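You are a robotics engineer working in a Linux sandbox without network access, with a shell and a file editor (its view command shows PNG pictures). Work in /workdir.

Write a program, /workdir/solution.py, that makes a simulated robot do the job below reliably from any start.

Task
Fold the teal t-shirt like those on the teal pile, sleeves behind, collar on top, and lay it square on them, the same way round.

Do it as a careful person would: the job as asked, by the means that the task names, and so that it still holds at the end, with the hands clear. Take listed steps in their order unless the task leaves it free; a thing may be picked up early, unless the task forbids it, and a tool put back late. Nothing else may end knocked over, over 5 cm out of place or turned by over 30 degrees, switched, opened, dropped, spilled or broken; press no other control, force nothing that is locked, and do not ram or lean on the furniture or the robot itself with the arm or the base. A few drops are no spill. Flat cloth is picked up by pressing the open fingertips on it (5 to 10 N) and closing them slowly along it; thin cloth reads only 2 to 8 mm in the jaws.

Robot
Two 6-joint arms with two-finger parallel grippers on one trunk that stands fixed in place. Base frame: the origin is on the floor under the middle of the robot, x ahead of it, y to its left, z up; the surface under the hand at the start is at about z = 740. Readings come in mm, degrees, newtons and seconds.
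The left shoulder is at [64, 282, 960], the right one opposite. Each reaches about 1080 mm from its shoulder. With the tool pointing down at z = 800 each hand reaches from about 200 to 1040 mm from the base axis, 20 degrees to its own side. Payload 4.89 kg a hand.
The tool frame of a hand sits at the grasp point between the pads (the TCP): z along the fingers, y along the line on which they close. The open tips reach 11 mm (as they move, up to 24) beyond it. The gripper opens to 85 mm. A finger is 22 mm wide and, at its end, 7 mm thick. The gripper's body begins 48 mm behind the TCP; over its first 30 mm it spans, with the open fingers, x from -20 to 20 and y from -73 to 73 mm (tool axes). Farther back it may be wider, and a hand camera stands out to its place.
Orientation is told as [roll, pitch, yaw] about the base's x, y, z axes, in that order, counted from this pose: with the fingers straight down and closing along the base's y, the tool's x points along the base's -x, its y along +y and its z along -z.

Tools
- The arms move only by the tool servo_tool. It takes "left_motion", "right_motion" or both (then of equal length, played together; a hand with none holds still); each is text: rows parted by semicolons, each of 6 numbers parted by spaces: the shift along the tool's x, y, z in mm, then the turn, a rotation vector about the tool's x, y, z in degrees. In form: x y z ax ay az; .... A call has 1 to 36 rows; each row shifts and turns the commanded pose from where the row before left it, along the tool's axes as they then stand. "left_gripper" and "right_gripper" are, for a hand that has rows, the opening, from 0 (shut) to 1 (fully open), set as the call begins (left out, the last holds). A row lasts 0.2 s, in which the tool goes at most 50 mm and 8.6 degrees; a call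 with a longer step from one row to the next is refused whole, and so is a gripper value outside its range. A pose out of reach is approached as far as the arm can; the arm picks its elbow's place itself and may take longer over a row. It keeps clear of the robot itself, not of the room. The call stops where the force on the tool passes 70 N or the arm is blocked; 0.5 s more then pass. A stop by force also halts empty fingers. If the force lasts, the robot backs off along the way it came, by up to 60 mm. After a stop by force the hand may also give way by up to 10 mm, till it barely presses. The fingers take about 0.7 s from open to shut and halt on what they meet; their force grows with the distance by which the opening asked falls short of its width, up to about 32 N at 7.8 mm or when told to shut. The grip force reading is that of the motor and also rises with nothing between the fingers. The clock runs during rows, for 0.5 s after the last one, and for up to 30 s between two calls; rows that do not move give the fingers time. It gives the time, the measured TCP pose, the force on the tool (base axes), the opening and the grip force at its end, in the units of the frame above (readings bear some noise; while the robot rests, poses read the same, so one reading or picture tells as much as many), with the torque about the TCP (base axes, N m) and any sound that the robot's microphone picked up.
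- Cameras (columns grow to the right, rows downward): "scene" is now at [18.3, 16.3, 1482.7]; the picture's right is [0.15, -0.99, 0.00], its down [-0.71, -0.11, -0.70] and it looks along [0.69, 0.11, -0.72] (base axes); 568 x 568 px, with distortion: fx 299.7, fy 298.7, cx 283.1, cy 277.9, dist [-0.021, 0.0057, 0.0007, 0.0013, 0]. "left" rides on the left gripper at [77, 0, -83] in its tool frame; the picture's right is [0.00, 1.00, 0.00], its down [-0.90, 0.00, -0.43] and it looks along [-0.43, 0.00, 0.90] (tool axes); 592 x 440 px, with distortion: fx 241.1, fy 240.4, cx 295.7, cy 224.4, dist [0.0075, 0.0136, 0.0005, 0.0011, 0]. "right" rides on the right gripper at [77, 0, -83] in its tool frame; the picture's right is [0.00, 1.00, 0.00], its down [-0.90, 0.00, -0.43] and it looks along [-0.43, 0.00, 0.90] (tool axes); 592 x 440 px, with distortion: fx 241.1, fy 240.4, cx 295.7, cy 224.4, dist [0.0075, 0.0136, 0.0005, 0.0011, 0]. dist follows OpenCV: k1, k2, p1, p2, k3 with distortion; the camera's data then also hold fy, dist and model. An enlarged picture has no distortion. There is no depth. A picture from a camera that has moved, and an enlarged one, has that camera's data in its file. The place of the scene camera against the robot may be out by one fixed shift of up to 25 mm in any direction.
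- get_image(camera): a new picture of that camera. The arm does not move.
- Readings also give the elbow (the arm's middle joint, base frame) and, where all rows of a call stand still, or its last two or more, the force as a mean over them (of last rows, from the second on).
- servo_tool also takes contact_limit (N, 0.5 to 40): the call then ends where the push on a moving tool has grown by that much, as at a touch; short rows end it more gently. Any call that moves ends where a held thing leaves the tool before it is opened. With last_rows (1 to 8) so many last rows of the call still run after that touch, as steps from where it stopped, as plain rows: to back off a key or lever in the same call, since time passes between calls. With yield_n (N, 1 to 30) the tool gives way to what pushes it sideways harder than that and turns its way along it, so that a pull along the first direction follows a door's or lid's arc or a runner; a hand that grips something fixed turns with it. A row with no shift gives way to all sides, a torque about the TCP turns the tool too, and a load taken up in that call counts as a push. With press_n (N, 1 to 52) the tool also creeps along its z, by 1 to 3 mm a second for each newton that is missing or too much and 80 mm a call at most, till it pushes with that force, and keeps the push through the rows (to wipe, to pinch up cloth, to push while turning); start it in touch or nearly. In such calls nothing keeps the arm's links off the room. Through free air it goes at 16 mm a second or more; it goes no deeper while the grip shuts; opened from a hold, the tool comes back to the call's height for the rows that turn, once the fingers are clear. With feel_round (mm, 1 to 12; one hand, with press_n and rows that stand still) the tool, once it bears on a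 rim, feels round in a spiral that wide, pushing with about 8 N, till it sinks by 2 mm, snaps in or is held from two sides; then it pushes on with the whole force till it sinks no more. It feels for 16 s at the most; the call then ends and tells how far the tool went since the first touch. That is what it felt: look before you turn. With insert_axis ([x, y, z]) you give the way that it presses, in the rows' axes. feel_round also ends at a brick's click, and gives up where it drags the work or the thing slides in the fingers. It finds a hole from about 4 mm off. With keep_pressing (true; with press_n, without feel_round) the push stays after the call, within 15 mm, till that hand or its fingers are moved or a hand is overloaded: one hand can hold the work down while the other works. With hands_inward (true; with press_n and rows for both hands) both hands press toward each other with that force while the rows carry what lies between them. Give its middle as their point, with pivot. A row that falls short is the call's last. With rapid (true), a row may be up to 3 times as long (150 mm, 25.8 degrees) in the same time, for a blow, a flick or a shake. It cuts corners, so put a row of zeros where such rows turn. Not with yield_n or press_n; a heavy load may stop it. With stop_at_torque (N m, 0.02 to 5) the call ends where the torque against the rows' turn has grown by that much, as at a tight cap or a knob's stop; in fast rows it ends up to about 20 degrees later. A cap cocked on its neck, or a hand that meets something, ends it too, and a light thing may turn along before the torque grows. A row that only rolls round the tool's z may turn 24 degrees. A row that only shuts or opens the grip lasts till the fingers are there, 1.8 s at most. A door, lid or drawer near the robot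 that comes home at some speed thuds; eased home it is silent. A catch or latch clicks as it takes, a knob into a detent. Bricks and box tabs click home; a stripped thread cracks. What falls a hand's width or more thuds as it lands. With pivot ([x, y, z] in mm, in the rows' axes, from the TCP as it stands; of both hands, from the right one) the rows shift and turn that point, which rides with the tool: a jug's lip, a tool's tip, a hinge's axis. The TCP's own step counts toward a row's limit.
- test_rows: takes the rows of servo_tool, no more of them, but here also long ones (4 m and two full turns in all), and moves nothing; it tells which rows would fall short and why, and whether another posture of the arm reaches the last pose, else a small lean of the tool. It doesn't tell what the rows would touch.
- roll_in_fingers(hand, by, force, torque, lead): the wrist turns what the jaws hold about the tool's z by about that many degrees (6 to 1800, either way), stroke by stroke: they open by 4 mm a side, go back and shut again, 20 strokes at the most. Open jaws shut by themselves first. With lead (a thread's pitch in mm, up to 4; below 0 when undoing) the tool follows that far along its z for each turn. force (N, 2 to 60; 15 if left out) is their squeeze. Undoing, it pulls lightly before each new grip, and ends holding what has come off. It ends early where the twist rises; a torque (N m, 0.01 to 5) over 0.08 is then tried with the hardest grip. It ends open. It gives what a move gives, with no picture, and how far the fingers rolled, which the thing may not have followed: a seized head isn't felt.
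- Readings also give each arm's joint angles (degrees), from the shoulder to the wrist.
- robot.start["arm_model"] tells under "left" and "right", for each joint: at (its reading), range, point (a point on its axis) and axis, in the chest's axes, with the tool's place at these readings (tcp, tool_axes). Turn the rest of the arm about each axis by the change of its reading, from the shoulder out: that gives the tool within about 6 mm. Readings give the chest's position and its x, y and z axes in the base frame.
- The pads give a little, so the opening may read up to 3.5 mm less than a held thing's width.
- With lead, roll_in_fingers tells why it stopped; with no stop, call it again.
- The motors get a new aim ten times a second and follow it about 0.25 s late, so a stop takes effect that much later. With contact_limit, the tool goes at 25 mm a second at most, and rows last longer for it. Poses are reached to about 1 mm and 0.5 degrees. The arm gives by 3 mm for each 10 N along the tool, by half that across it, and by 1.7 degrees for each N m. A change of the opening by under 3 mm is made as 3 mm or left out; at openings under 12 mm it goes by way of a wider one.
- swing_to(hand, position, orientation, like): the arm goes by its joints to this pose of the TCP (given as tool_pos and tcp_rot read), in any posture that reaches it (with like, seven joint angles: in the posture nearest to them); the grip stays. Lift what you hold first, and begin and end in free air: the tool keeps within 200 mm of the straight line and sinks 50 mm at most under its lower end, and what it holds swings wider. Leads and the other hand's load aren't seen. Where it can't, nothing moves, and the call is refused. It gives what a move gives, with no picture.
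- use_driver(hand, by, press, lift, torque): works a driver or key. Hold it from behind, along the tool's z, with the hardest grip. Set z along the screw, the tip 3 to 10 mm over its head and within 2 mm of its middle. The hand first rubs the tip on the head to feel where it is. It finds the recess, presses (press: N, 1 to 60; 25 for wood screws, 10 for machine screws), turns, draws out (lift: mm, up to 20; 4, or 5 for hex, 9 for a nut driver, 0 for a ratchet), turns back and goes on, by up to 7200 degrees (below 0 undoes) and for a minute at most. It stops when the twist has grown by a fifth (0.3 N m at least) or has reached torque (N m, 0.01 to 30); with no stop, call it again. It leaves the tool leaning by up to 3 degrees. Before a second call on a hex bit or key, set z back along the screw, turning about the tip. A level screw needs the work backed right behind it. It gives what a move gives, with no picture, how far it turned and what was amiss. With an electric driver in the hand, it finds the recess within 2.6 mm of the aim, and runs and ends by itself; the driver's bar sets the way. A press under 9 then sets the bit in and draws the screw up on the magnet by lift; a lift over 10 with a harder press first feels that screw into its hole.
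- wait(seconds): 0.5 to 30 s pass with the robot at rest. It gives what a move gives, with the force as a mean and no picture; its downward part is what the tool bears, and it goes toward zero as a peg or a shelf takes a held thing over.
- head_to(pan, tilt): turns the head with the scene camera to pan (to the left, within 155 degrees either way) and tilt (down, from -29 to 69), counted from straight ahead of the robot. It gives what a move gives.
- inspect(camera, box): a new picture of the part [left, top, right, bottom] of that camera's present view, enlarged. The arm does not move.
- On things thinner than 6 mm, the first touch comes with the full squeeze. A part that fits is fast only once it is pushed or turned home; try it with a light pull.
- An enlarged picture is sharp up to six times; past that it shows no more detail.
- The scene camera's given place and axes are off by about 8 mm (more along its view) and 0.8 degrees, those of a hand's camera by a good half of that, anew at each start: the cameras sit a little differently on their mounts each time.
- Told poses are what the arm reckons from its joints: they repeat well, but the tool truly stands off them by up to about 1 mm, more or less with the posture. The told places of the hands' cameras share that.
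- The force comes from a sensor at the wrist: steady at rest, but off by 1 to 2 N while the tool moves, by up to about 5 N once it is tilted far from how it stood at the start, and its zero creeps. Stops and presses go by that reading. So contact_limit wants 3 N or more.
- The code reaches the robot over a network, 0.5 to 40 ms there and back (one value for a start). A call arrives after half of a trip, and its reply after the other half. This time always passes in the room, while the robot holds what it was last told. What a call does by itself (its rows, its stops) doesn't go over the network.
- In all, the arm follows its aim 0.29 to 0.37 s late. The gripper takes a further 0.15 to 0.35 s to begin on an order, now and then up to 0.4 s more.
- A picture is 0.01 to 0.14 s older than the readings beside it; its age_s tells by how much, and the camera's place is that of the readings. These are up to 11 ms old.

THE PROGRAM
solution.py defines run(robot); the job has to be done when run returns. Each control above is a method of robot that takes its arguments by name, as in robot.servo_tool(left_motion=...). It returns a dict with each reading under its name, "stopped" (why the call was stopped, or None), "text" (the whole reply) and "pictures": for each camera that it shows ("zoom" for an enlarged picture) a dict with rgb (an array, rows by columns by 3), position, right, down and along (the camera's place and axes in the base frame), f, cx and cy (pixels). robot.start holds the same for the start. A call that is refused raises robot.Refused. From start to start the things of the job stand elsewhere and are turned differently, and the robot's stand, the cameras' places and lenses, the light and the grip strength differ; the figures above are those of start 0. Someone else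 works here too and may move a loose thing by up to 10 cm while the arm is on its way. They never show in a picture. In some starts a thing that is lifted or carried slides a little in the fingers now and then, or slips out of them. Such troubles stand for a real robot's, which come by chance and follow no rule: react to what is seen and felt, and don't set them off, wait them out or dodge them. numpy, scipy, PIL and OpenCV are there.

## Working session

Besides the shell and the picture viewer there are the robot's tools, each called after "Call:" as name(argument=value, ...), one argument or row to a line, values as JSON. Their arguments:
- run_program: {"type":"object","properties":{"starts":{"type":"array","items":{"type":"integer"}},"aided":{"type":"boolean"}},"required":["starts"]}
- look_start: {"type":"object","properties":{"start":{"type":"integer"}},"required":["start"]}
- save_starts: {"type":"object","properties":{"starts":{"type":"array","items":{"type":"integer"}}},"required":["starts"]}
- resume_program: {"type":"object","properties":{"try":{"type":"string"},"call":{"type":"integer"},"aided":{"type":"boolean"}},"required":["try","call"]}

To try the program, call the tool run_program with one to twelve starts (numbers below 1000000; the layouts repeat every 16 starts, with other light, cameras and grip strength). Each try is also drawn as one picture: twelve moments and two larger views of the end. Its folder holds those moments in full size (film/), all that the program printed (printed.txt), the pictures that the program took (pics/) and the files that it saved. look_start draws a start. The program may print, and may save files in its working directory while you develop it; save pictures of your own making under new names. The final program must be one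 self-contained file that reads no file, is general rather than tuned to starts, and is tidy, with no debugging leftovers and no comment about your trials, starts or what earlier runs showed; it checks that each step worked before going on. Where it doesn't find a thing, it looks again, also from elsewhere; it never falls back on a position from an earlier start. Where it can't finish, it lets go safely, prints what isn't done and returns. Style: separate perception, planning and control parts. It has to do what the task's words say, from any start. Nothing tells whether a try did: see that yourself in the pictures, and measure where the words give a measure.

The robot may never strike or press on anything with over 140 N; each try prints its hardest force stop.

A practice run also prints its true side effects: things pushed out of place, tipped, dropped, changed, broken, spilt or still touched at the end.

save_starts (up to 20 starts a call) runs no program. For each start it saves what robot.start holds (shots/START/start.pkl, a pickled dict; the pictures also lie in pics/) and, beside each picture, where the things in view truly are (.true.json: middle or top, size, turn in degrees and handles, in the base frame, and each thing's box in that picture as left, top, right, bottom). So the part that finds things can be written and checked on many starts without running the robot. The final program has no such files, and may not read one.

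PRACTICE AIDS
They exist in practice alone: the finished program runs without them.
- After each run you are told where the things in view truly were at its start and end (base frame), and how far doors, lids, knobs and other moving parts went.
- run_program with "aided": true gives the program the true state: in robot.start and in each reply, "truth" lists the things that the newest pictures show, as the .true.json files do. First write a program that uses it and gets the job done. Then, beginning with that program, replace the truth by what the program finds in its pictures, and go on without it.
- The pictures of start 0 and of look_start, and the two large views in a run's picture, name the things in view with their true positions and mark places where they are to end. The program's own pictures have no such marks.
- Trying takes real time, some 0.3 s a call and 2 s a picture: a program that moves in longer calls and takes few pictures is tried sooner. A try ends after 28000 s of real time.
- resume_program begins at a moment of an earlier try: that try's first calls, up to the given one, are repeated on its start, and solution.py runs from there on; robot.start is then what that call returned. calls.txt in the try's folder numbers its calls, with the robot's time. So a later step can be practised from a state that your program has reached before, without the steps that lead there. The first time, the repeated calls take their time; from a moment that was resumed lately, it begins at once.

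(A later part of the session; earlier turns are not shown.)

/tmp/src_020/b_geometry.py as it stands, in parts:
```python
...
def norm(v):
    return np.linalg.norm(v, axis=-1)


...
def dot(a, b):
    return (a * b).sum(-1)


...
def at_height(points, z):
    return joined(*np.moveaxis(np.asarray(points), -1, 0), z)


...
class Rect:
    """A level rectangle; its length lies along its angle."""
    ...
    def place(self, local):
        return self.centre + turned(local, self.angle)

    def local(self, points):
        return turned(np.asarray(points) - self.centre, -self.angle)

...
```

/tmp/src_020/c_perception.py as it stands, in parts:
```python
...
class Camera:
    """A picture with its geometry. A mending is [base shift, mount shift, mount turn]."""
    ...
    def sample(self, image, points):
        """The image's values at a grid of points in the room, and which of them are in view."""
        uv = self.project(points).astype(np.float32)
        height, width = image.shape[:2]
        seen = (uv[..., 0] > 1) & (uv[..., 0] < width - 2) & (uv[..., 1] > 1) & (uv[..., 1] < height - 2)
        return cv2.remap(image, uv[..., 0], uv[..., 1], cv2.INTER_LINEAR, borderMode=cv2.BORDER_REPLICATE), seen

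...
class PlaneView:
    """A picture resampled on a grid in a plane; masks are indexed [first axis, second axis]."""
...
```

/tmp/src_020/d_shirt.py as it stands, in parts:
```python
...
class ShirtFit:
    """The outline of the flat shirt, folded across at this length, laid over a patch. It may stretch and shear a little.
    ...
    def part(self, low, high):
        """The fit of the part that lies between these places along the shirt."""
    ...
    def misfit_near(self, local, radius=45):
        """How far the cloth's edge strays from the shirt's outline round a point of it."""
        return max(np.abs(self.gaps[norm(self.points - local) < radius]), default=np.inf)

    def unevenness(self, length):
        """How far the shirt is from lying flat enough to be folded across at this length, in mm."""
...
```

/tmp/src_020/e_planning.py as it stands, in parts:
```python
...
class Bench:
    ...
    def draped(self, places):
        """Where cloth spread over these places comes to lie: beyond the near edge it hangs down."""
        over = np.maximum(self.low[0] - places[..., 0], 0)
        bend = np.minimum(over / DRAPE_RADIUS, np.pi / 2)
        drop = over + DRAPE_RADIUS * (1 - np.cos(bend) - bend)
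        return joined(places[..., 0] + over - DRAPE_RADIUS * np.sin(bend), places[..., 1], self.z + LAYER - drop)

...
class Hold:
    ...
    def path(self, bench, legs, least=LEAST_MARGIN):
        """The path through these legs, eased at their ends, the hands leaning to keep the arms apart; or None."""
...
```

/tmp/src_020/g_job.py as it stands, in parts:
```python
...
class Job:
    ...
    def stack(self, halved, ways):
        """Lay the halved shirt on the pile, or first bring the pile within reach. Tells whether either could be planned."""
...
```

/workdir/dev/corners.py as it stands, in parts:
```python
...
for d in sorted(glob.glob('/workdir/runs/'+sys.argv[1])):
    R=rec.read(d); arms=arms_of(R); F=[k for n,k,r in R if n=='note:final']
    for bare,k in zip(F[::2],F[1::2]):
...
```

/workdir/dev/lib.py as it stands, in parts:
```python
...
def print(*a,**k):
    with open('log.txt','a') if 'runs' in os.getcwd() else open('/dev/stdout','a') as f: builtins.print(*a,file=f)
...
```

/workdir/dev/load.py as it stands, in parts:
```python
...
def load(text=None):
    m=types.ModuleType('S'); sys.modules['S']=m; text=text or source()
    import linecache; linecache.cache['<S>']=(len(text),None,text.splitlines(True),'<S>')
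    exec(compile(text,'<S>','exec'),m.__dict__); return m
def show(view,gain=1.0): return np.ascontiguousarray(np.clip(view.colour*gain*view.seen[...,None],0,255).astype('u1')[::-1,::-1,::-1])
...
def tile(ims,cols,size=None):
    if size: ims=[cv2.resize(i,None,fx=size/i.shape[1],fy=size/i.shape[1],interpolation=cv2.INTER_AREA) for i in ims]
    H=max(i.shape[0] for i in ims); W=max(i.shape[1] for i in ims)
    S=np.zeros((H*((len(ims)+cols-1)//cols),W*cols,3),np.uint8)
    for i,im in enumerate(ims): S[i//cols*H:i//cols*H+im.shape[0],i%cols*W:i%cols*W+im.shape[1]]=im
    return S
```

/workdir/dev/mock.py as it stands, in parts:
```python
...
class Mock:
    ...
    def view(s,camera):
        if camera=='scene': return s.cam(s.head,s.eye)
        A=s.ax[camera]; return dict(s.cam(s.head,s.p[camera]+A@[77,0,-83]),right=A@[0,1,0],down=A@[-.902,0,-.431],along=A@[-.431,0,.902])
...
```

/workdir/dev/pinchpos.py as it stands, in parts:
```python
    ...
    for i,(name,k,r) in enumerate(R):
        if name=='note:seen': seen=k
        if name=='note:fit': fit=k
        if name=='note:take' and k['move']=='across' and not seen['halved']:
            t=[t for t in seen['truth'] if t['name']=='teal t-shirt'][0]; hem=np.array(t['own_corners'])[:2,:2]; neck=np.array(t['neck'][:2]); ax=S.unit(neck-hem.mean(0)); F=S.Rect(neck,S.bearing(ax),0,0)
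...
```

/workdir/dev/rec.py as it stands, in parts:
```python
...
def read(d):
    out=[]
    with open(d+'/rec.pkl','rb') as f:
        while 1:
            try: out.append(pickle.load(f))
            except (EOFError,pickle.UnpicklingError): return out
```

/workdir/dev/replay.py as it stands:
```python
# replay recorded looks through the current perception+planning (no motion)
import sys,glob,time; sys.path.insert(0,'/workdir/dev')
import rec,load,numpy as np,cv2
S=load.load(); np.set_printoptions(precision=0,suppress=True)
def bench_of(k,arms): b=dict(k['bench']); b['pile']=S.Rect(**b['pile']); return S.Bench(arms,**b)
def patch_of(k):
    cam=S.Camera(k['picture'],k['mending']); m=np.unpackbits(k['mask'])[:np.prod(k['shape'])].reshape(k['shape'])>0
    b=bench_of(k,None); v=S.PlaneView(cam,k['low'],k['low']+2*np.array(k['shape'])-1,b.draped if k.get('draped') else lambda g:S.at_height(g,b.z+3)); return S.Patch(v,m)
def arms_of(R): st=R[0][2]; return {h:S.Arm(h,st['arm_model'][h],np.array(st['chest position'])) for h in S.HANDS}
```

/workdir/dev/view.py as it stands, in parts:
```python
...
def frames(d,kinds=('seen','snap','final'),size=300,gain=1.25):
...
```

```bash
cd /workdir; for s in 85 71 76 88; do echo == $s; grep -E '^(PILE|WAYS|MOVE stack|NONE)' runs/020_start$s/log.txt | uniq | tail -9 | cut -c1-150; done; tail -32 runs/020_start85/log.txt | cut -c1-170; OMP_NUM_THREADS=1 python3 dev/view.py 020_start90,020_start77 seen,snap,final 3: 260
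```

```text
== 85
WAYS [(-1, 'r', 6988, [-122, 218]), (1, 'r', 8044, [-122, 218]), (1, 'l', 34890, [-137, 244]), (-1, 'l', 41423, [-137, 244])]
NONE plan_stack
PILE [ 722. -300.] [  0.8 356.2 274.1 777.7 739.3]
PILE [ 693. -301.] [-6.000e-01  3.549e+02  2.742e+02  7.777e+02  7.393e+02]
PILE [ 693. -300.] [-4.000e-01  3.553e+02  2.743e+02  7.777e+02  7.393e+02]
WAYS [(-1, 'r', 1826, [0, 0]), (1, 'r', 2898, [0, 0]), (1, 'l', 21910, [-10, 39]), (-1, 'l', 33338, [-10, 39])]
NONE plan_stack
MOVE stack
PILE [ 801. -517.] [ -1.1 355.3 274.3 777.7 739.3]
== 71
PILE [ 718. -485.] [ -3.5 358.3 277.8 778.1 739.4]
WAYS [(-1, 'r', 5432, [-26, 127]), (1, 'r', 5864, [-71, 143]), (-1, 'l', 8586, [-125, 251]), (1, 'l', 8600, [-125, 251])]
PILE [ 718. -485.] [ -3.5 358.5 277.8 778.1 739.4]
WAYS [(-1, 'r', 5437, [-32, 157]), (1, 'r', 5868, [-72, 143]), (-1, 'l', 13018, [-98, 197]), (1, 'l', 23755, [-98, 197])]
PILE [ 693. -332.] [ -2.1 358.7 275.2 778.1 739.4]
PILE [ 693. -332.] [ -2.1 358.9 275.2 778.1 739.4]
WAYS [(-1, 'r', 2157, [0, 0]), (1, 'r', 2888, [0, 0]), (1, 'l', 37200, [-19, 35]), (-1, 'l', 40866, [-19, 35])]
MOVE stack
PILE [ 718. -477.] [ -3.9 358.9 275.2 778.1 739.4]
== 76
PILE [ 575. -540.] [-17.4 358.8 278.2 778.4 739.7]
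WAYS [(-1, 'r', 4446, [21, 67]), (1, 'r', 5491, [-35, 156]), (-1, 'l', 8433, [-61, 273]), (1, 'l', 8436, [-55, 244])]
PILE [ 575. -540.] [-17.4 359.  278.2 778.4 739.7]
WAYS [(-1, 'r', 4446, [21, 67]), (1, 'r', 5492, [-35, 156]), (-1, 'l', 16851, [-42, 185]), (1, 'l', 23808, [-42, 185])]
PILE [ 594. -475.] [-16.  360.  275.1 778.4 739.7]
PILE [ 594. -474.] [-16.  360.3 275.  778.4 739.7]
WAYS [(-1, 'r', 2698, [0, 0]), (1, 'r', 4405, [-17, 68]), (1, 'l', 23456, [-31, 126]), (-1, 'l', 28167, [-31, 126])]
MOVE stack
PILE [ 580. -540.] [-17.2 360.3 275.  778.4 739.7]
== 88
PILE [ 709. -553.] [  2.9 358.2 277.3 778.1 739.8]
PILE [ 709. -553.] [  2.9 358.1 277.3 778.1 739.8]
WAYS [(-1, 'r', 6863, [-68, 209]), (1, 'r', 7379, [-68, 209]), (1, 'l', 10947, [-20, 399]), (-1, 'l', 11186, [-22, 429])]
PILE [ 709. -553.] [  3.  358.4 277.3 778.1 739.8]
WAYS [(-1, 'r', 6867, [-68, 209]), (1, 'r', 7389, [-68, 209]), (1, 'l', 38866, [-14, 280]), (-1, 'l', 41447, [-14, 280])]
PILE [ 656. -344.] [  3.7 358.6 274.6 778.1 739.8]
WAYS [(-1, 'r', 2519, [0, 0]), (1, 'r', 3472, [0, 0]), (-1, 'l', 12260, [-5, 70]), (1, 'l', 20878, [-5, 70])]
MOVE stack
PILE [ 707. -544.] [  2.5 358.6 274.6 778.1 739.8]
#171 get_i 2/4696 t=
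#172 inspe 2/4698 t=
#173 servo 19/4717 t=286.7  |L[538,-179,817][0,0,-2] F[-0.6,-0.4,0.6] w29.4 g0 |R[822,-187,817][0,0,-2] F[0.5,0.0,1.3] w29.4 g0
#174 servo 16/4732 t=288.7  |L[500,349,1181][0,0,0] F[-0.2,0.1,-0.6] w29.4 g0 |R[500,-349,1180][0,0,0] F[0.0,0.2,1.2] w29.4 g0
#175 servo 2/4734 t=290.5  |L[381,561,1150][0,0,0] F[-0.4,-0.4,-0.3] w29.4 g0 |R[556,-409,877][0,0,-90] F[0.7,0.5,0.9] w59.5 g0
#176 servo 13/4748 t=291.9  |R[558,-406,806][0,0,-90] F[1.0,0.0,10.0] w61.1 g2
#177 servo 19/4767 t=293.4  |R[557,-406,870][0,0,-91] F[0.0,0.0,0.7] w59.5 g0
#178 servo 3/4769 t=295.2  |L[380,560,1150][0,0,0] F[-0.2,-0.7,-0.4] w29.4 g0 |R[576,-328,878][0,0,-90] F[0.0,0.1,0.9] w59.5 g0
#179 servo 23/4793 t=297.6  |R[576,-327,803][0,0,-90] F[0.4,-0.5,3.0] w60.2 g1
#180 servo 24/4817 t=299.0 press_n |R[576,-326,802][0,0,-90] F[-0.1,-1.2,6.3] w60.5 g1
#181 servo 18/4835 t=301.3  |R[575,-327,872][0,0,-91] F[0.3,-0.1,0.4] w59.5 g0
#182 servo 4/4838 t=303.9  |L[380,560,1150][0,0,0] F[-0.3,0.3,0.3] w29.4 g0 |R[559,-190,877][0,0,90] F[0.4,-0.2,0.6] w59.5 g0
#183 servo 12/4851 t=305.3  |R[560,-190,805][0,0,90] F[0.0,-0.6,7.1] w60.5 g1
#184 servo 15/4866 t=306.7  |R[558,-189,870][0,0,89] F[0.3,0.1,0.4] w59.5 g0
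#185 servo 2/4868 t=308.6  |L[380,560,1151][0,0,0] F[-0.1,-0.1,-0.1] w29.4 g0 |R[772,-194,877][0,0,90] F[0.1,-0.2,1.2] w59.5 g0
#186 servo 14/4882 t=310.1  |R[772,-195,806][0,0,90] F[-0.5,-0.4,8.4] w60.5 g1
#187 servo 18/4900 t=311.5  |R[772,-194,870][0,0,90] F[-0.2,-0.2,0.7] w60.2 g0
#188 servo 4/4904 t=314.4  |L[500,351,1179][0,0,0] F[-0.3,-0.1,-0.4] w29.4 g0 |R[502,-349,1180][0,0,0] F[-0.2,0.1,0.8] w59.5 g0
#189 servo 3/4906 t=317.5  |L[381,559,1151][0,0,0] F[0.0,-0.4,-0.1] w29.4 g0 |R[642,-329,1219][0,13,-152] F[0.0,0.5,1.3] w85.1 g0
#190 servo 2/4908 t=318.4  |R[642,-329,1219][0,13,-152] F[0.1,0.4,1.3] w85.1 g0
#191 get_i 1/4909 t=
#192 inspe 1/4910 t=
#193 servo 4/4914 t=322.0  |L[499,350,1180][0,0,0] F[0.2,0.2,-0.4] w29.4 g0 |R[501,-350,1180][0,0,0] F[0.1,0.1,1.1] w85.1 g0
FINAL {'over the edge': np.float64(15.0), 'too large': np.float64(16.0), 'sticking out': np.float64(10.0), 'off the middle': np.float64(8.0)}
#194 servo 3/4916 t=324.5  |L[381,560,1151][0,0,0] F[0.0,-0.3,-0.3] w29.4 g0 |R[591,-116,889][0,25,89] F[1.2,0.6,1.5] w85.1 g0
#195 servo 67/4984 t=330.6  |R[723,-347,888][0,25,90] F[1.4,0.7,1.2] w85.1 g0
#196 servo 3/4986 t=333.5  |L[500,351,1180][0,0,0] F[0.1,-0.8,-0.5] w29.4 g0 |R[501,-350,1180][0,0,0] F[0.5,0.0,0.7] w85.1 g0
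#197 head_ 1/4987 t=335.1
#198 get_i 2/4989 t=
#199 inspe 1/4990 t=
PILE [ 801. -517.] [ -1.1 355.3 274.3 777.7 739.3]
MOVES ['one corner', 'ends', 'apex', 'hem and hem', 'trouble', 'hem and shoulder', 'across', 'push', 'stack']
27
```

View /tmp/o.png

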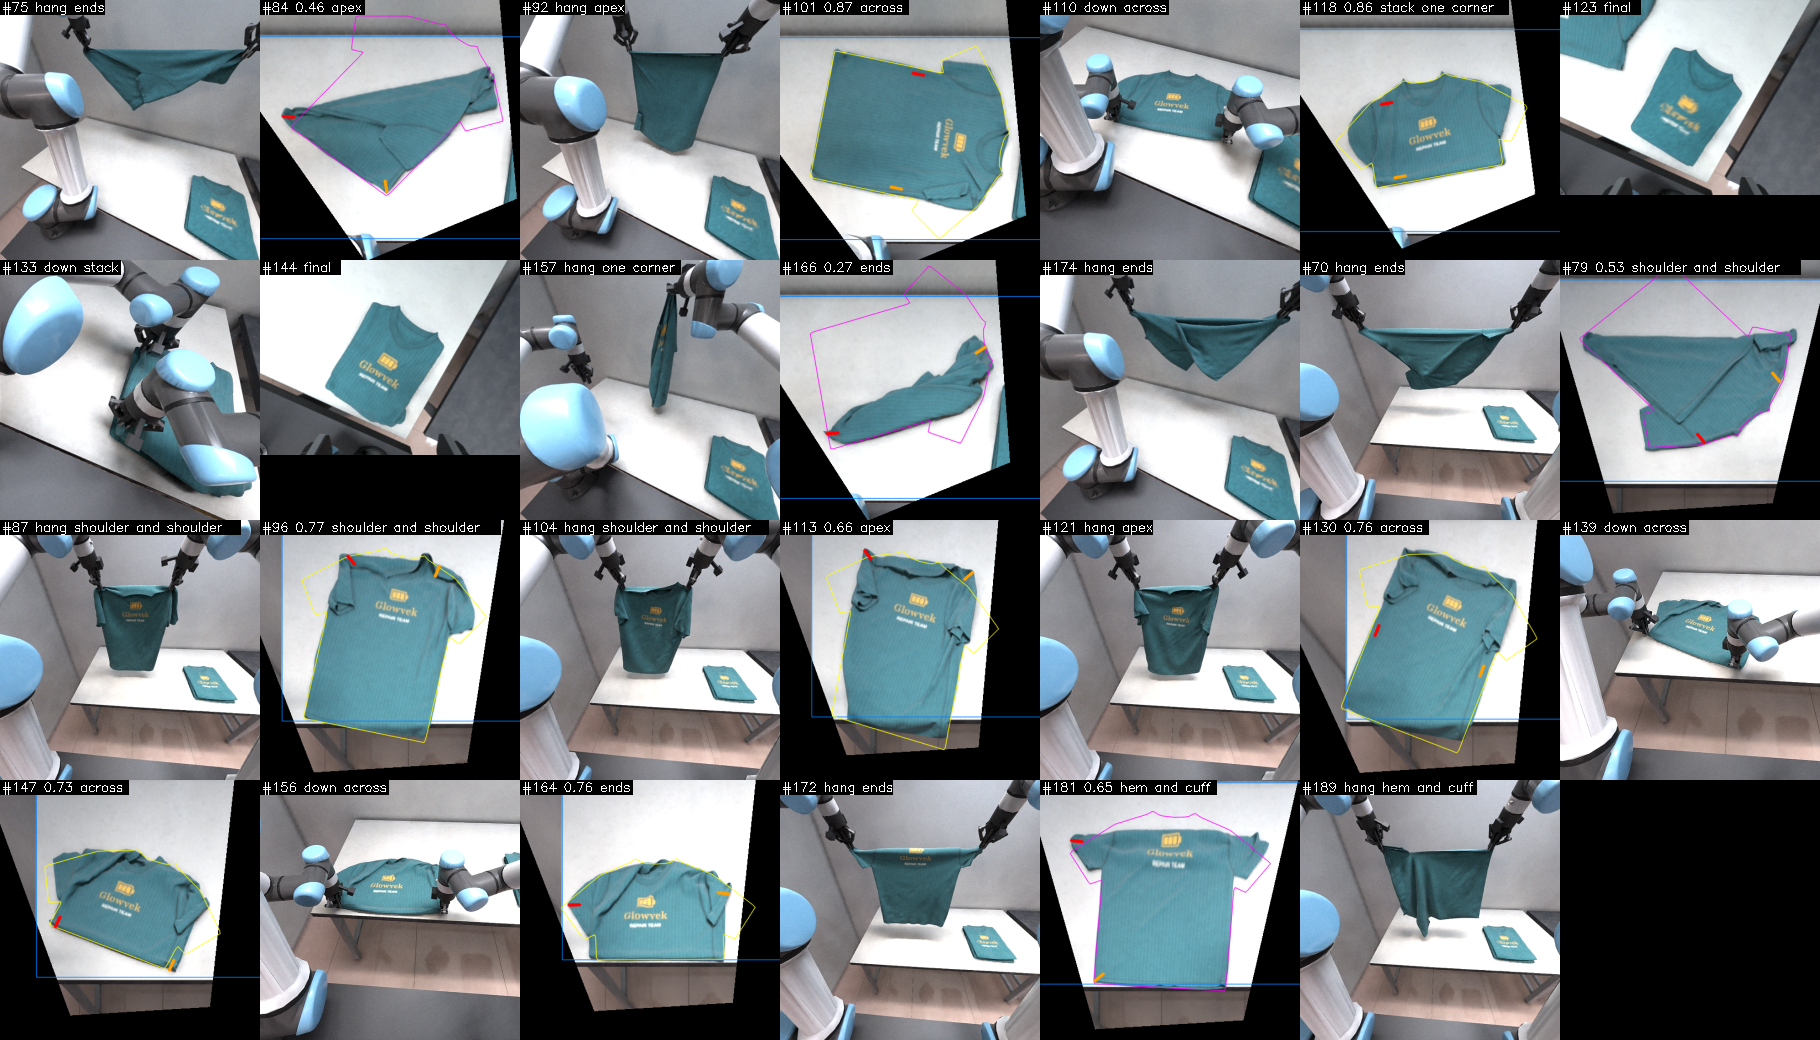

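```bash
cd /workdir; for s in 71 79 81 75 85; do echo == $s; grep -B4 '^TROUBLE' runs/020_start$s/log.txt | cut -c1-190; done; cat > /tmp/d.py <<'EOF'
import sys; sys.path.insert(0,'/workdir/dev')
import view,load,cv2
ims=[]
for s,sl in ((71,'0:5'),(79,'0:20'),(81,'2:15'),(85,'2:12')):
    ims+=eval('view.frames("/workdir/runs/020_start%d",("seen","snap"),230)[%s]'%(s,sl))
cv2.imwrite('/tmp/o.png',load.tile(ims,8))
EOF
OMP_NUM_THREADS=1 python3 /tmp/d.py
```

```text
== 71
#64 servo 3/992 t=83.0  |L[710,534,866][0,0,-18] F[-0.2,0.2,-0.2] w40.9 g0 |R[815,-165,866][0,1,39] F[0.7,0.1,0.7] w40.0 g0
#65 servo 40/1032 t=84.7  |L[710,530,768][0,0,-18] F[0.5,-0.4,6.9] w40.9 g1 |R[815,-165,766][0,-1,39] F[-0.5,0.1,4.2] w40.0 g0
#66 servo 74/1106 t=86.2 press_n |L[710,530,768][0,0,-18] F[-0.2,-0.2,7.3] w41.2 g1 |R[815,-165,766][0,-1,39] F[-1.0,-0.1,6.8] w40.3 g1
#67 servo 75/1181 t=87.9  |L[711,531,770][0,0,-18] F[0.2,-1.0,11.0] w0.0 g30 |R[816,-164,767][0,-1,40] F[-1.2,1.4,9.9] w3.1 g42
TROUBLE the fingers caught no cloth
== 79
#64 servo 4/1038 t=89.3  |L[618,568,868][0,0,-33] F[0.3,0.6,0.2] w40.0 g0 |R[615,-122,866][0,0,10] F[0.0,-0.1,-0.2] w40.0 g0
#65 servo 48/1086 t=91.8  |L[619,569,768][0,0,-33] F[-0.3,-0.1,7.2] w40.3 g1 |R[617,-119,766][0,0,10] F[0.1,-0.9,0.8] w40.0 g1
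#66 servo 46/1132 t=93.2 press_n |L[619,570,768][0,0,-33] F[-0.2,-0.2,7.4] w40.3 g1 |R[618,-119,765][0,0,10] F[-1.1,-1.1,6.8] w40.3 g1
#67 servo 183/1315 t=98.8  |L[619,569,770][0,0,-33] F[-1.1,-1.6,10.8] w0.0 g21 |R[618,-118,766][0,0,10] F[0.2,-0.1,9.9] w3.5 g8
TROUBLE the fingers caught no cloth
== 81
#146 servo 4/4398 t=250.4  |L[868,111,868][0,-12,3] F[0.9,0.1,-0.9] w40.3 g0 |R[461,75,865][0,0,4] F[-0.2,-0.4,-0.3] w39.5 g0
#147 servo 22/4420 t=252.9  |L[869,110,768][0,-12,3] F[1.1,-0.5,2.1] w40.9 g1 |R[461,77,765][0,0,4] F[0.6,-0.3,1.0] w40.0 g0
#148 servo 16/4436 t=254.4 press_n |L[870,110,767][0,-12,3] F[0.2,-0.3,5.1] w41.2 g1 |R[462,77,765][0,0,4] F[-0.4,-1.3,6.4] w40.0 g1
#149 servo 22/4459 t=255.8  |L[870,109,768][0,-12,4] F[0.4,-1.9,7.8] w0.0 g14 |R[462,77,766][0,0,4] F[0.0,-1.0,10.0] w3.9 g23
TROUBLE the fingers caught no cloth
== 75
#176 servo 1/4424 t=273.5  |L[512,509,864][0,0,15] F[0.3,0.2,-0.2] w40.0 g0 |R[757,-62,863][0,0,16] F[-0.3,0.2,0.4] w40.8 g0
#177 servo 12/4436 t=275.0  |L[510,509,766][0,0,15] F[-0.2,-0.2,5.2] w40.3 g1 |R[757,-63,768][0,0,16] F[-0.9,0.5,7.9] w40.8 g1
#178 servo 78/4514 t=280.6  |L[510,509,768][0,0,15] F[0.7,-1.9,7.2] w3.2 g4 |R[757,-64,769][0,0,16] F[-0.6,1.2,8.2] w2.4 g30
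#179 servo 22/4536 t=282.2  |L[565,484,873][0,0,3] F[0.5,-0.1,0.1] w0.0 g25 |R[687,-111,872][0,0,4] F[-0.1,0.9,0.0] w2.4 g30 STOP stopped in row 4 (left hand): the held thing left the tool; 
TROUBLE stopped in row 4 (left hand): the held thing left the tool; the commanded pose is now the measured one
== 85
#96 servo 21/3064 t=152.7  |L[526,153,765][0,0,4] F[0.1,0.2,3.2] w40.3 g0 |R[905,174,769][0,-32,34] F[0.8,1.4,3.3] w40.0 g0
#97 servo 37/3100 t=154.2 press_n |L[526,153,765][0,0,4] F[-0.2,0.1,6.2] w40.6 g1 |R[907,175,768][-1,-32,35] F[-0.2,0.5,6.8] w40.6 g1
#98 servo 178/3279 t=159.8  |L[527,153,766][0,-1,4] F[0.2,-0.8,11.2] w4.5 g22 |R[907,175,770][0,-32,34] F[1.0,-0.6,8.9] w2.9 g3
#99 servo 47/3325 t=161.5  |L[520,215,838][0,0,-28] F[-0.1,-0.2,-0.7] w3.8 g22 |R[851,36,835][4,-9,2] F[0.3,0.7,0.8] w0.0 g18 STOP stopped in row 5 (right hand): the held thing left the tool
TROUBLE stopped in row 5 (right hand): the held thing left the tool; the commanded pose is now the measured one
```

View /tmp/o.png

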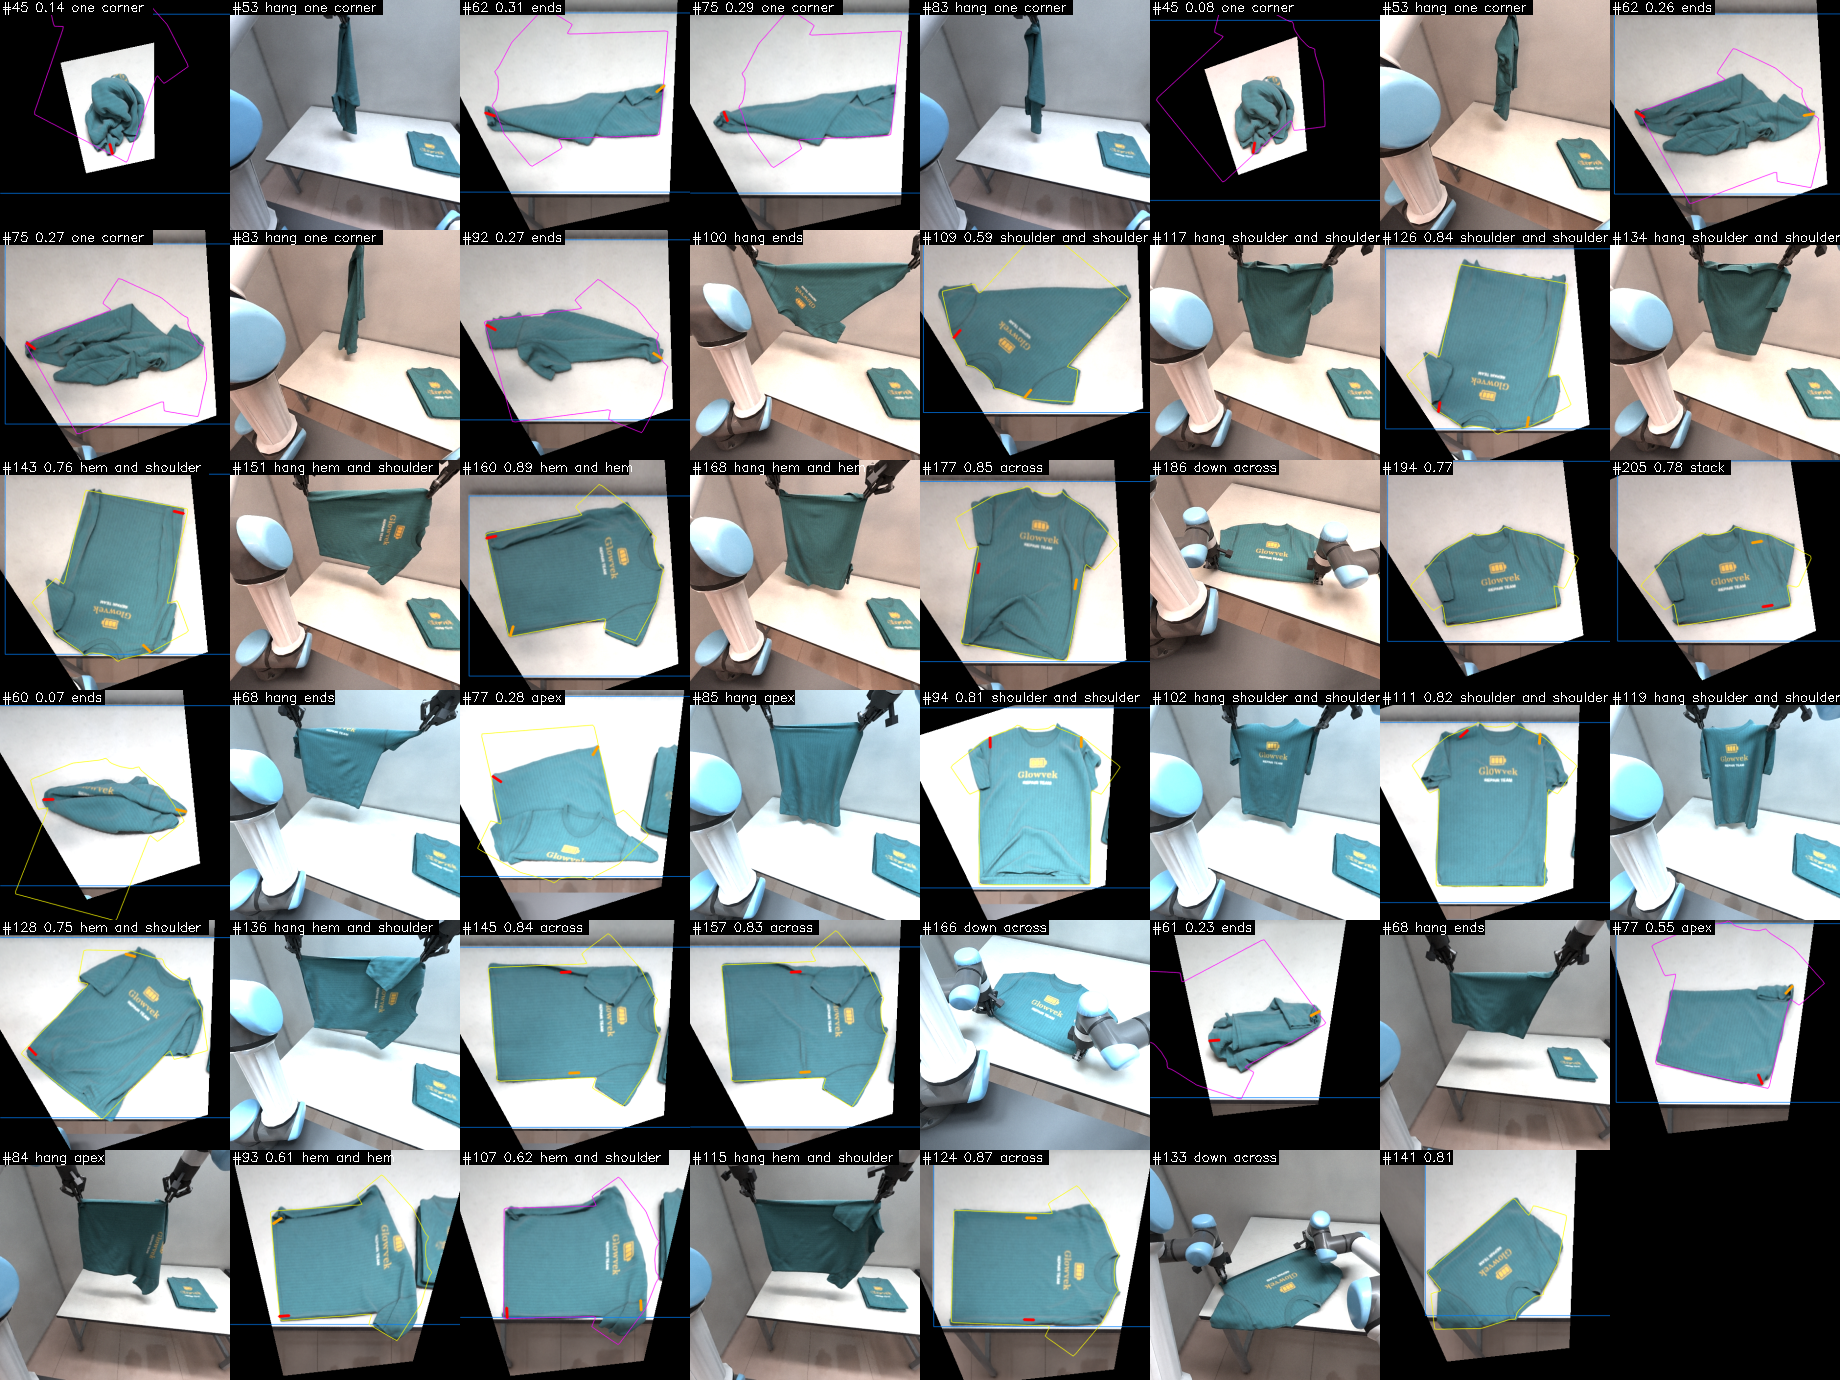

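```bash
cd /workdir; cat > /tmp/d.py <<'EOF'
import sys; sys.path.insert(0,'/workdir/dev')
from replay import *
np.set_printoptions(precision=2,suppress=True); ims=[]
for d in sorted(glob.glob('runs/020_*')):
    R=rec.read(d)
    for i,(name,k,r) in enumerate(R):
        if name=='note:seen' and not k['halved']:
            p=patch_of(k)
            if p.area<260000 or p.logo is None: continue
            fit=S.ShirtFit(p); mv=next((kk['move'] for n,kk,_ in R[i:] if n=='note:take'),'')
            if fit.share<0.6: continue
            s=''
            for f in (fit,fit.part(-np.inf,-290),fit.part(-440,np.inf)):
                s+=' | %s %.2f lg%.0f e%s u%.0f'%(np.round(f.params[3:]*100).astype(int),f.share,S.norm(p.logo-f.place(S.LOGO)),[round(f.misfit_near([-364,s*235],55)) for s in (1,-1)],f.unevenness(364))
            print(d[-2:],k['n'],k['moves'][-1][:5],'>',mv[:6],s)
            if mv!='across':
                F=S.Rect(fit.place(S.SHIRT_MIDDLE),fit.angle,0,0); b=bench_of(k,None); v=S.PlaneView(p.view.camera,(-400,-380),(400,380),lambda g:b.draped(F.place(g))); im=load.show(v,1.3)
                [load.dot(im,v,q,(0,255,255),1) for q in F.local(fit.place(fit.points))]; cv2.putText(im,'%s#%d'%(d[-2:],k['n']),(3,22),0,.8,(0,0,255),2); ims.append(im)
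cv2.imwrite('/tmp/o.png',load.tile(ims,5,360))
EOF
OMP_NUM_THREADS=1 python3 /tmp/d.py
```

```text
71 126 shoul > across  | [ 1 -1 -1] 0.85 lg6 e[8, 5] u8 | [ 2 -1 -3] 0.98 lg2 e[9, 5] u11 | [-1 -3 -1] 0.76 lg3 e[3, 4] u15
75 95 shoul > across  | [ 1 -2 -2] 0.89 lg11 e[4, 5] u9 | [ 1 -2 -2] 0.98 lg12 e[4, 5] u9 | [-1 -3 -2] 0.83 lg6 e[5, 4] u10
76 112 shoul > should  | [ 1 -5  2] 0.83 lg14 e[8, 17] u18 | [ 2 -5  2] 0.98 lg12 e[10, 11] u20 | [ 2 -7  1] 0.72 lg13 e[7, 11] u25
76 129 shoul > across  | [-1  0 -3] 0.78 lg5 e[2, 6] u13 | [ 0  0 -3] 0.96 lg5 e[2, 4] u4 | [ 0  0 -1] 0.68 lg5 e[2, 4] u21
77 96 shoul > should  | [-2 -5 -1] 0.77 lg14 e[6, 4] u17 | [-2 -4  0] 0.99 lg17 e[4, 4] u16 | [-3 -4 -7] 0.67 lg8 e[3, 3] u23
77 113 shoul > apex  | [-4 -9  5] 0.66 lg20 e[6, 6] u34 | [ 1 -9  7] 0.82 lg38 e[5, 4] u34 | [-3 -9 -1] 0.63 lg14 e[7, 4] u34
77 130 apex > across  | [-2 -3  0] 0.76 lg14 e[6, 7] u15 | [-3 -3  0] 0.96 lg14 e[6, 9] u23 | [-3 -6  1] 0.63 lg11 e[5, 11] u25
77 181 ends > hem an  | [-6  2 -1] 0.65 lg57 e[4, 6] uinf | [-5  2 -1] 0.99 lg59 e[2, 6] uinf | [-5  1 -2] 0.49 lg69 e[2, 5] uinf
78 95 apex > across  | [ 0  0 -1] 0.89 lg9 e[3, 4] u7 | [-1  0  0] 0.95 lg7 e[2, 3] u8 | [-2 -1 -2] 0.86 lg12 e[4, 6] u16
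79 126 shoul > should  | [-3 -4 -2] 0.84 lg7 e[6, 8] u18 | [-1 -4 -1] 0.93 lg1 e[4, 8] u15 | [-3 -3 -2] 0.78 lg8 e[3, 4] u20
79 143 shoul > hem an  | [-2 -9 -2] 0.76 lg13 e[12, 13] u34 | [ 0 -8  0] 0.80 lg8 e[7, 19] u31 | [-3 -6 -3] 0.77 lg12 e[3, 11] u23
79 160 hem a > hem an  | [ 0 -8 -2] 0.89 lg23 e[4, 7] u31 | [ 2 -9 -1] 0.98 lg15 e[4, 8] u33 | [-1 -7 -2] 0.79 lg25 e[3, 10] u26
79 177 hem a > across  | [ 1 -6 -1] 0.85 lg14 e[8, 6] u22 | [ 2 -6  1] 0.97 lg19 e[3, 2] u22 | [-4 -5 -3] 0.77 lg8 e[3, 5] u30
81 94 apex > should  | [-3 -3  0] 0.81 lg9 e[3, 4] u23 | [-3 -3  0] 0.99 lg10 e[2, 3] u19 | [-6 -3  1] 0.72 lg6 e[4, 4] u40
81 111 shoul > should  | [-1 -6 -1] 0.82 lg12 e[2, 4] u21 | [ 0 -5 -1] 0.97 lg12 e[3, 4] u21 | [-2 -6 -1] 0.68 lg11 e[2, 4] u22
81 128 shoul > hem an  | [-1 -9 -4] 0.75 lg18 e[5, 5] u34 | [ 1 -9 -3] 0.90 lg10 e[3, 4] u34 | [-1 -9 -6] 0.70 lg22 e[5, 5] u34
81 145 hem a > across  | [ 1 -1 -2] 0.84 lg20 e[14, 3] u16 | [ 2  0 -2] 0.89 lg17 e[17, 5] u17 | [-3 -4 -1] 0.78 lg20 e[6, 2] u23
81 157 troub > across  | [-4  1 -2] 0.83 lg13 e[21, 4] u26 | [-3  2 -2] 0.89 lg7 e[24, 3] u24 | [-4 -3 -2] 0.75 lg22 e[9, 3] u28
82 95 shoul > across  | [-1  0 -1] 0.80 lg5 e[4, 3] u12 | [ 0  0 -3] 0.97 lg3 e[4, 4] u4 | [ 0 -1 -1] 0.75 lg4 e[2, 3] u16
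82 129 ends > apex  | [-6  1 -2] 0.65 lg54 e[12, 6] uinf | [-4  2 -1] 0.99 lg65 e[3, 1] uinf | [-6  1  2] 0.44 lg82 e[3, 1] uinf
82 146 apex > across  | [-1  1  0] 0.92 lg13 e[4, 6] u10 | [ 1  2 -1] 0.96 lg2 e[4, 4] u8 | [-3  1  1] 0.90 lg13 e[4, 3] u19
85 107 troub > hem an  | [-6 -4  1] 0.62 lg47 e[16, 3] uinf | [-1 -4  2] 0.96 lg34 e[21, 4] u27 | [-6 -2 -7] 0.66 lg81 e[4, 3] uinf
85 124 hem a > across  | [ 1 -2 -1] 0.87 lg0 e[3, 10] u10 | [ 0 -2  0] 0.99 lg3 e[3, 8] u8 | [ 1 -4 -2] 0.80 lg6 e[4, 10] u17
88 95 shoul > across  | [-2 -1 -3] 0.74 lg12 e[3, 4] u17 | [-2 -1 -3] 0.98 lg14 e[3, 5] u13 | [-1 -2 -4] 0.53 lg9 e[3, 3] u34
89 100 shoul > across  | [ 0 -1 -2] 0.89 lg5 e[4, 3] u5 | [-1  0 -2] 0.99 lg5 e[3, 3] u4 | [ 1 -1 -2] 0.81 lg3 e[6, 2] u11
90 101 apex > across  | [ 0 -1 -1] 0.87 lg8 e[5, 8] u8 | [-1  0  0] 0.98 lg1 e[6, 8] u8 | [-1 -3 -1] 0.78 lg10 e[6, 7] u13
```

View /tmp/o.png

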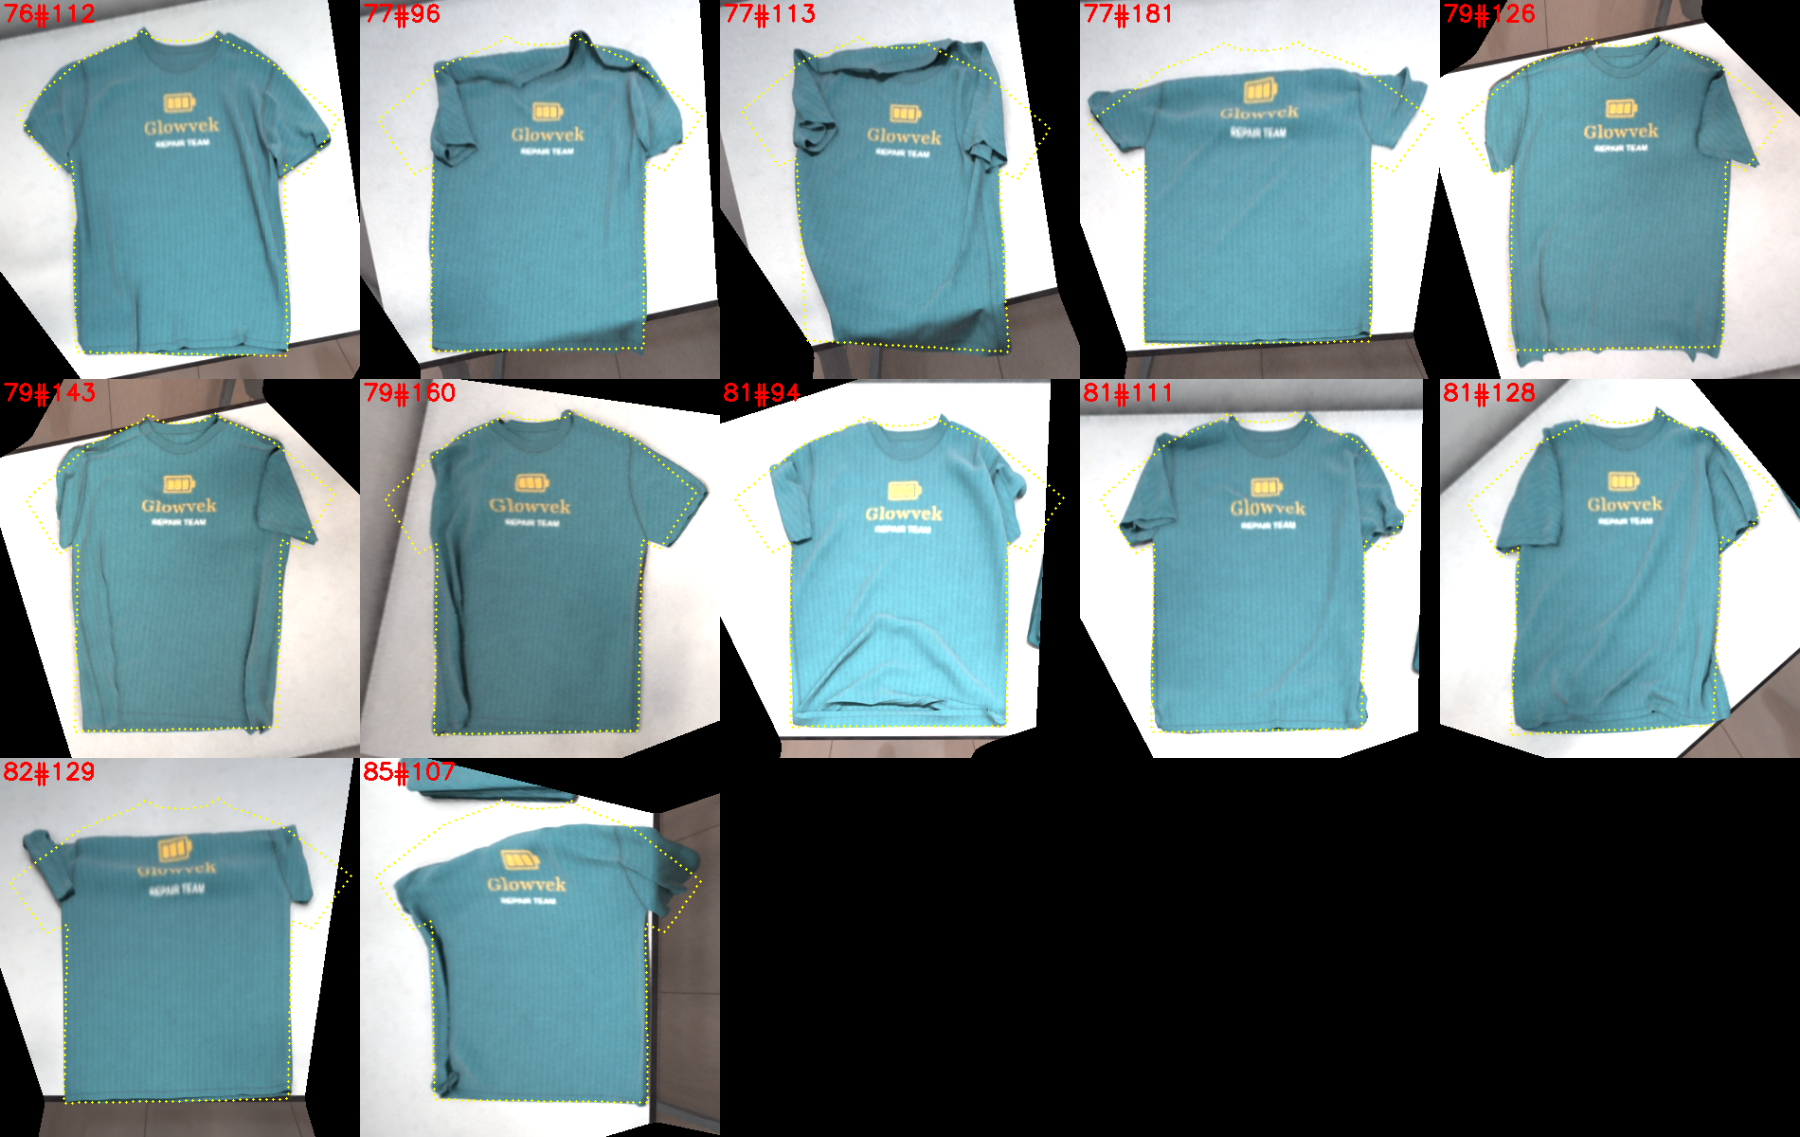

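```bash
cd /workdir; cat > dev/ends.py <<'EOF'
import sys; sys.path.insert(0,'/workdir/dev')
from replay import *
ims=[]
for d in sorted(sum((glob.glob('/workdir/runs/'+g) for g in sys.argv[1].split(',')),[])):
    R=rec.read(d); arms=arms_of(R); F=[k for n,k,r in R if n=='note:final']; takes=[k for n,k,r in R if n=='note:take' and k['move']=='stack']
    for bare,loaded,tk in zip(F[::2],F[1::2],takes):
        b=bench_of(loaded,arms); T=b.pile; cam=S.Camera(loaded['picture']); z=b.pile_top+14
        g=np.stack(np.meshgrid(np.arange(215,-235,-1.),np.arange(185,-185,-1.),indexing='ij'),-1); im,_=cam.sample(cam.rgb,S.at_height(T.place(g),z))
        l=im.astype(np.float32).mean(-1); m=np.median(l[100:350,80:290]); im=np.clip(im[...,::-1]*(110/m),0,255); im=np.clip((im-110)*1.8+120,0,255).astype('u1').copy()
        cv2.rectangle(im,(185-143,215-186),(185+143,215+186),(0,0,255),1); cv2.putText(im,d[-2:],(3,18),0,.6,(0,0,0),2); ims.append(im)
cv2.imwrite('/tmp/o.png',load.tile(ims,5))
EOF
OMP_NUM_THREADS=1 python3 dev/ends.py '020_*,019_start6[0134],019_start7*' 
```

```text
(no output)
```

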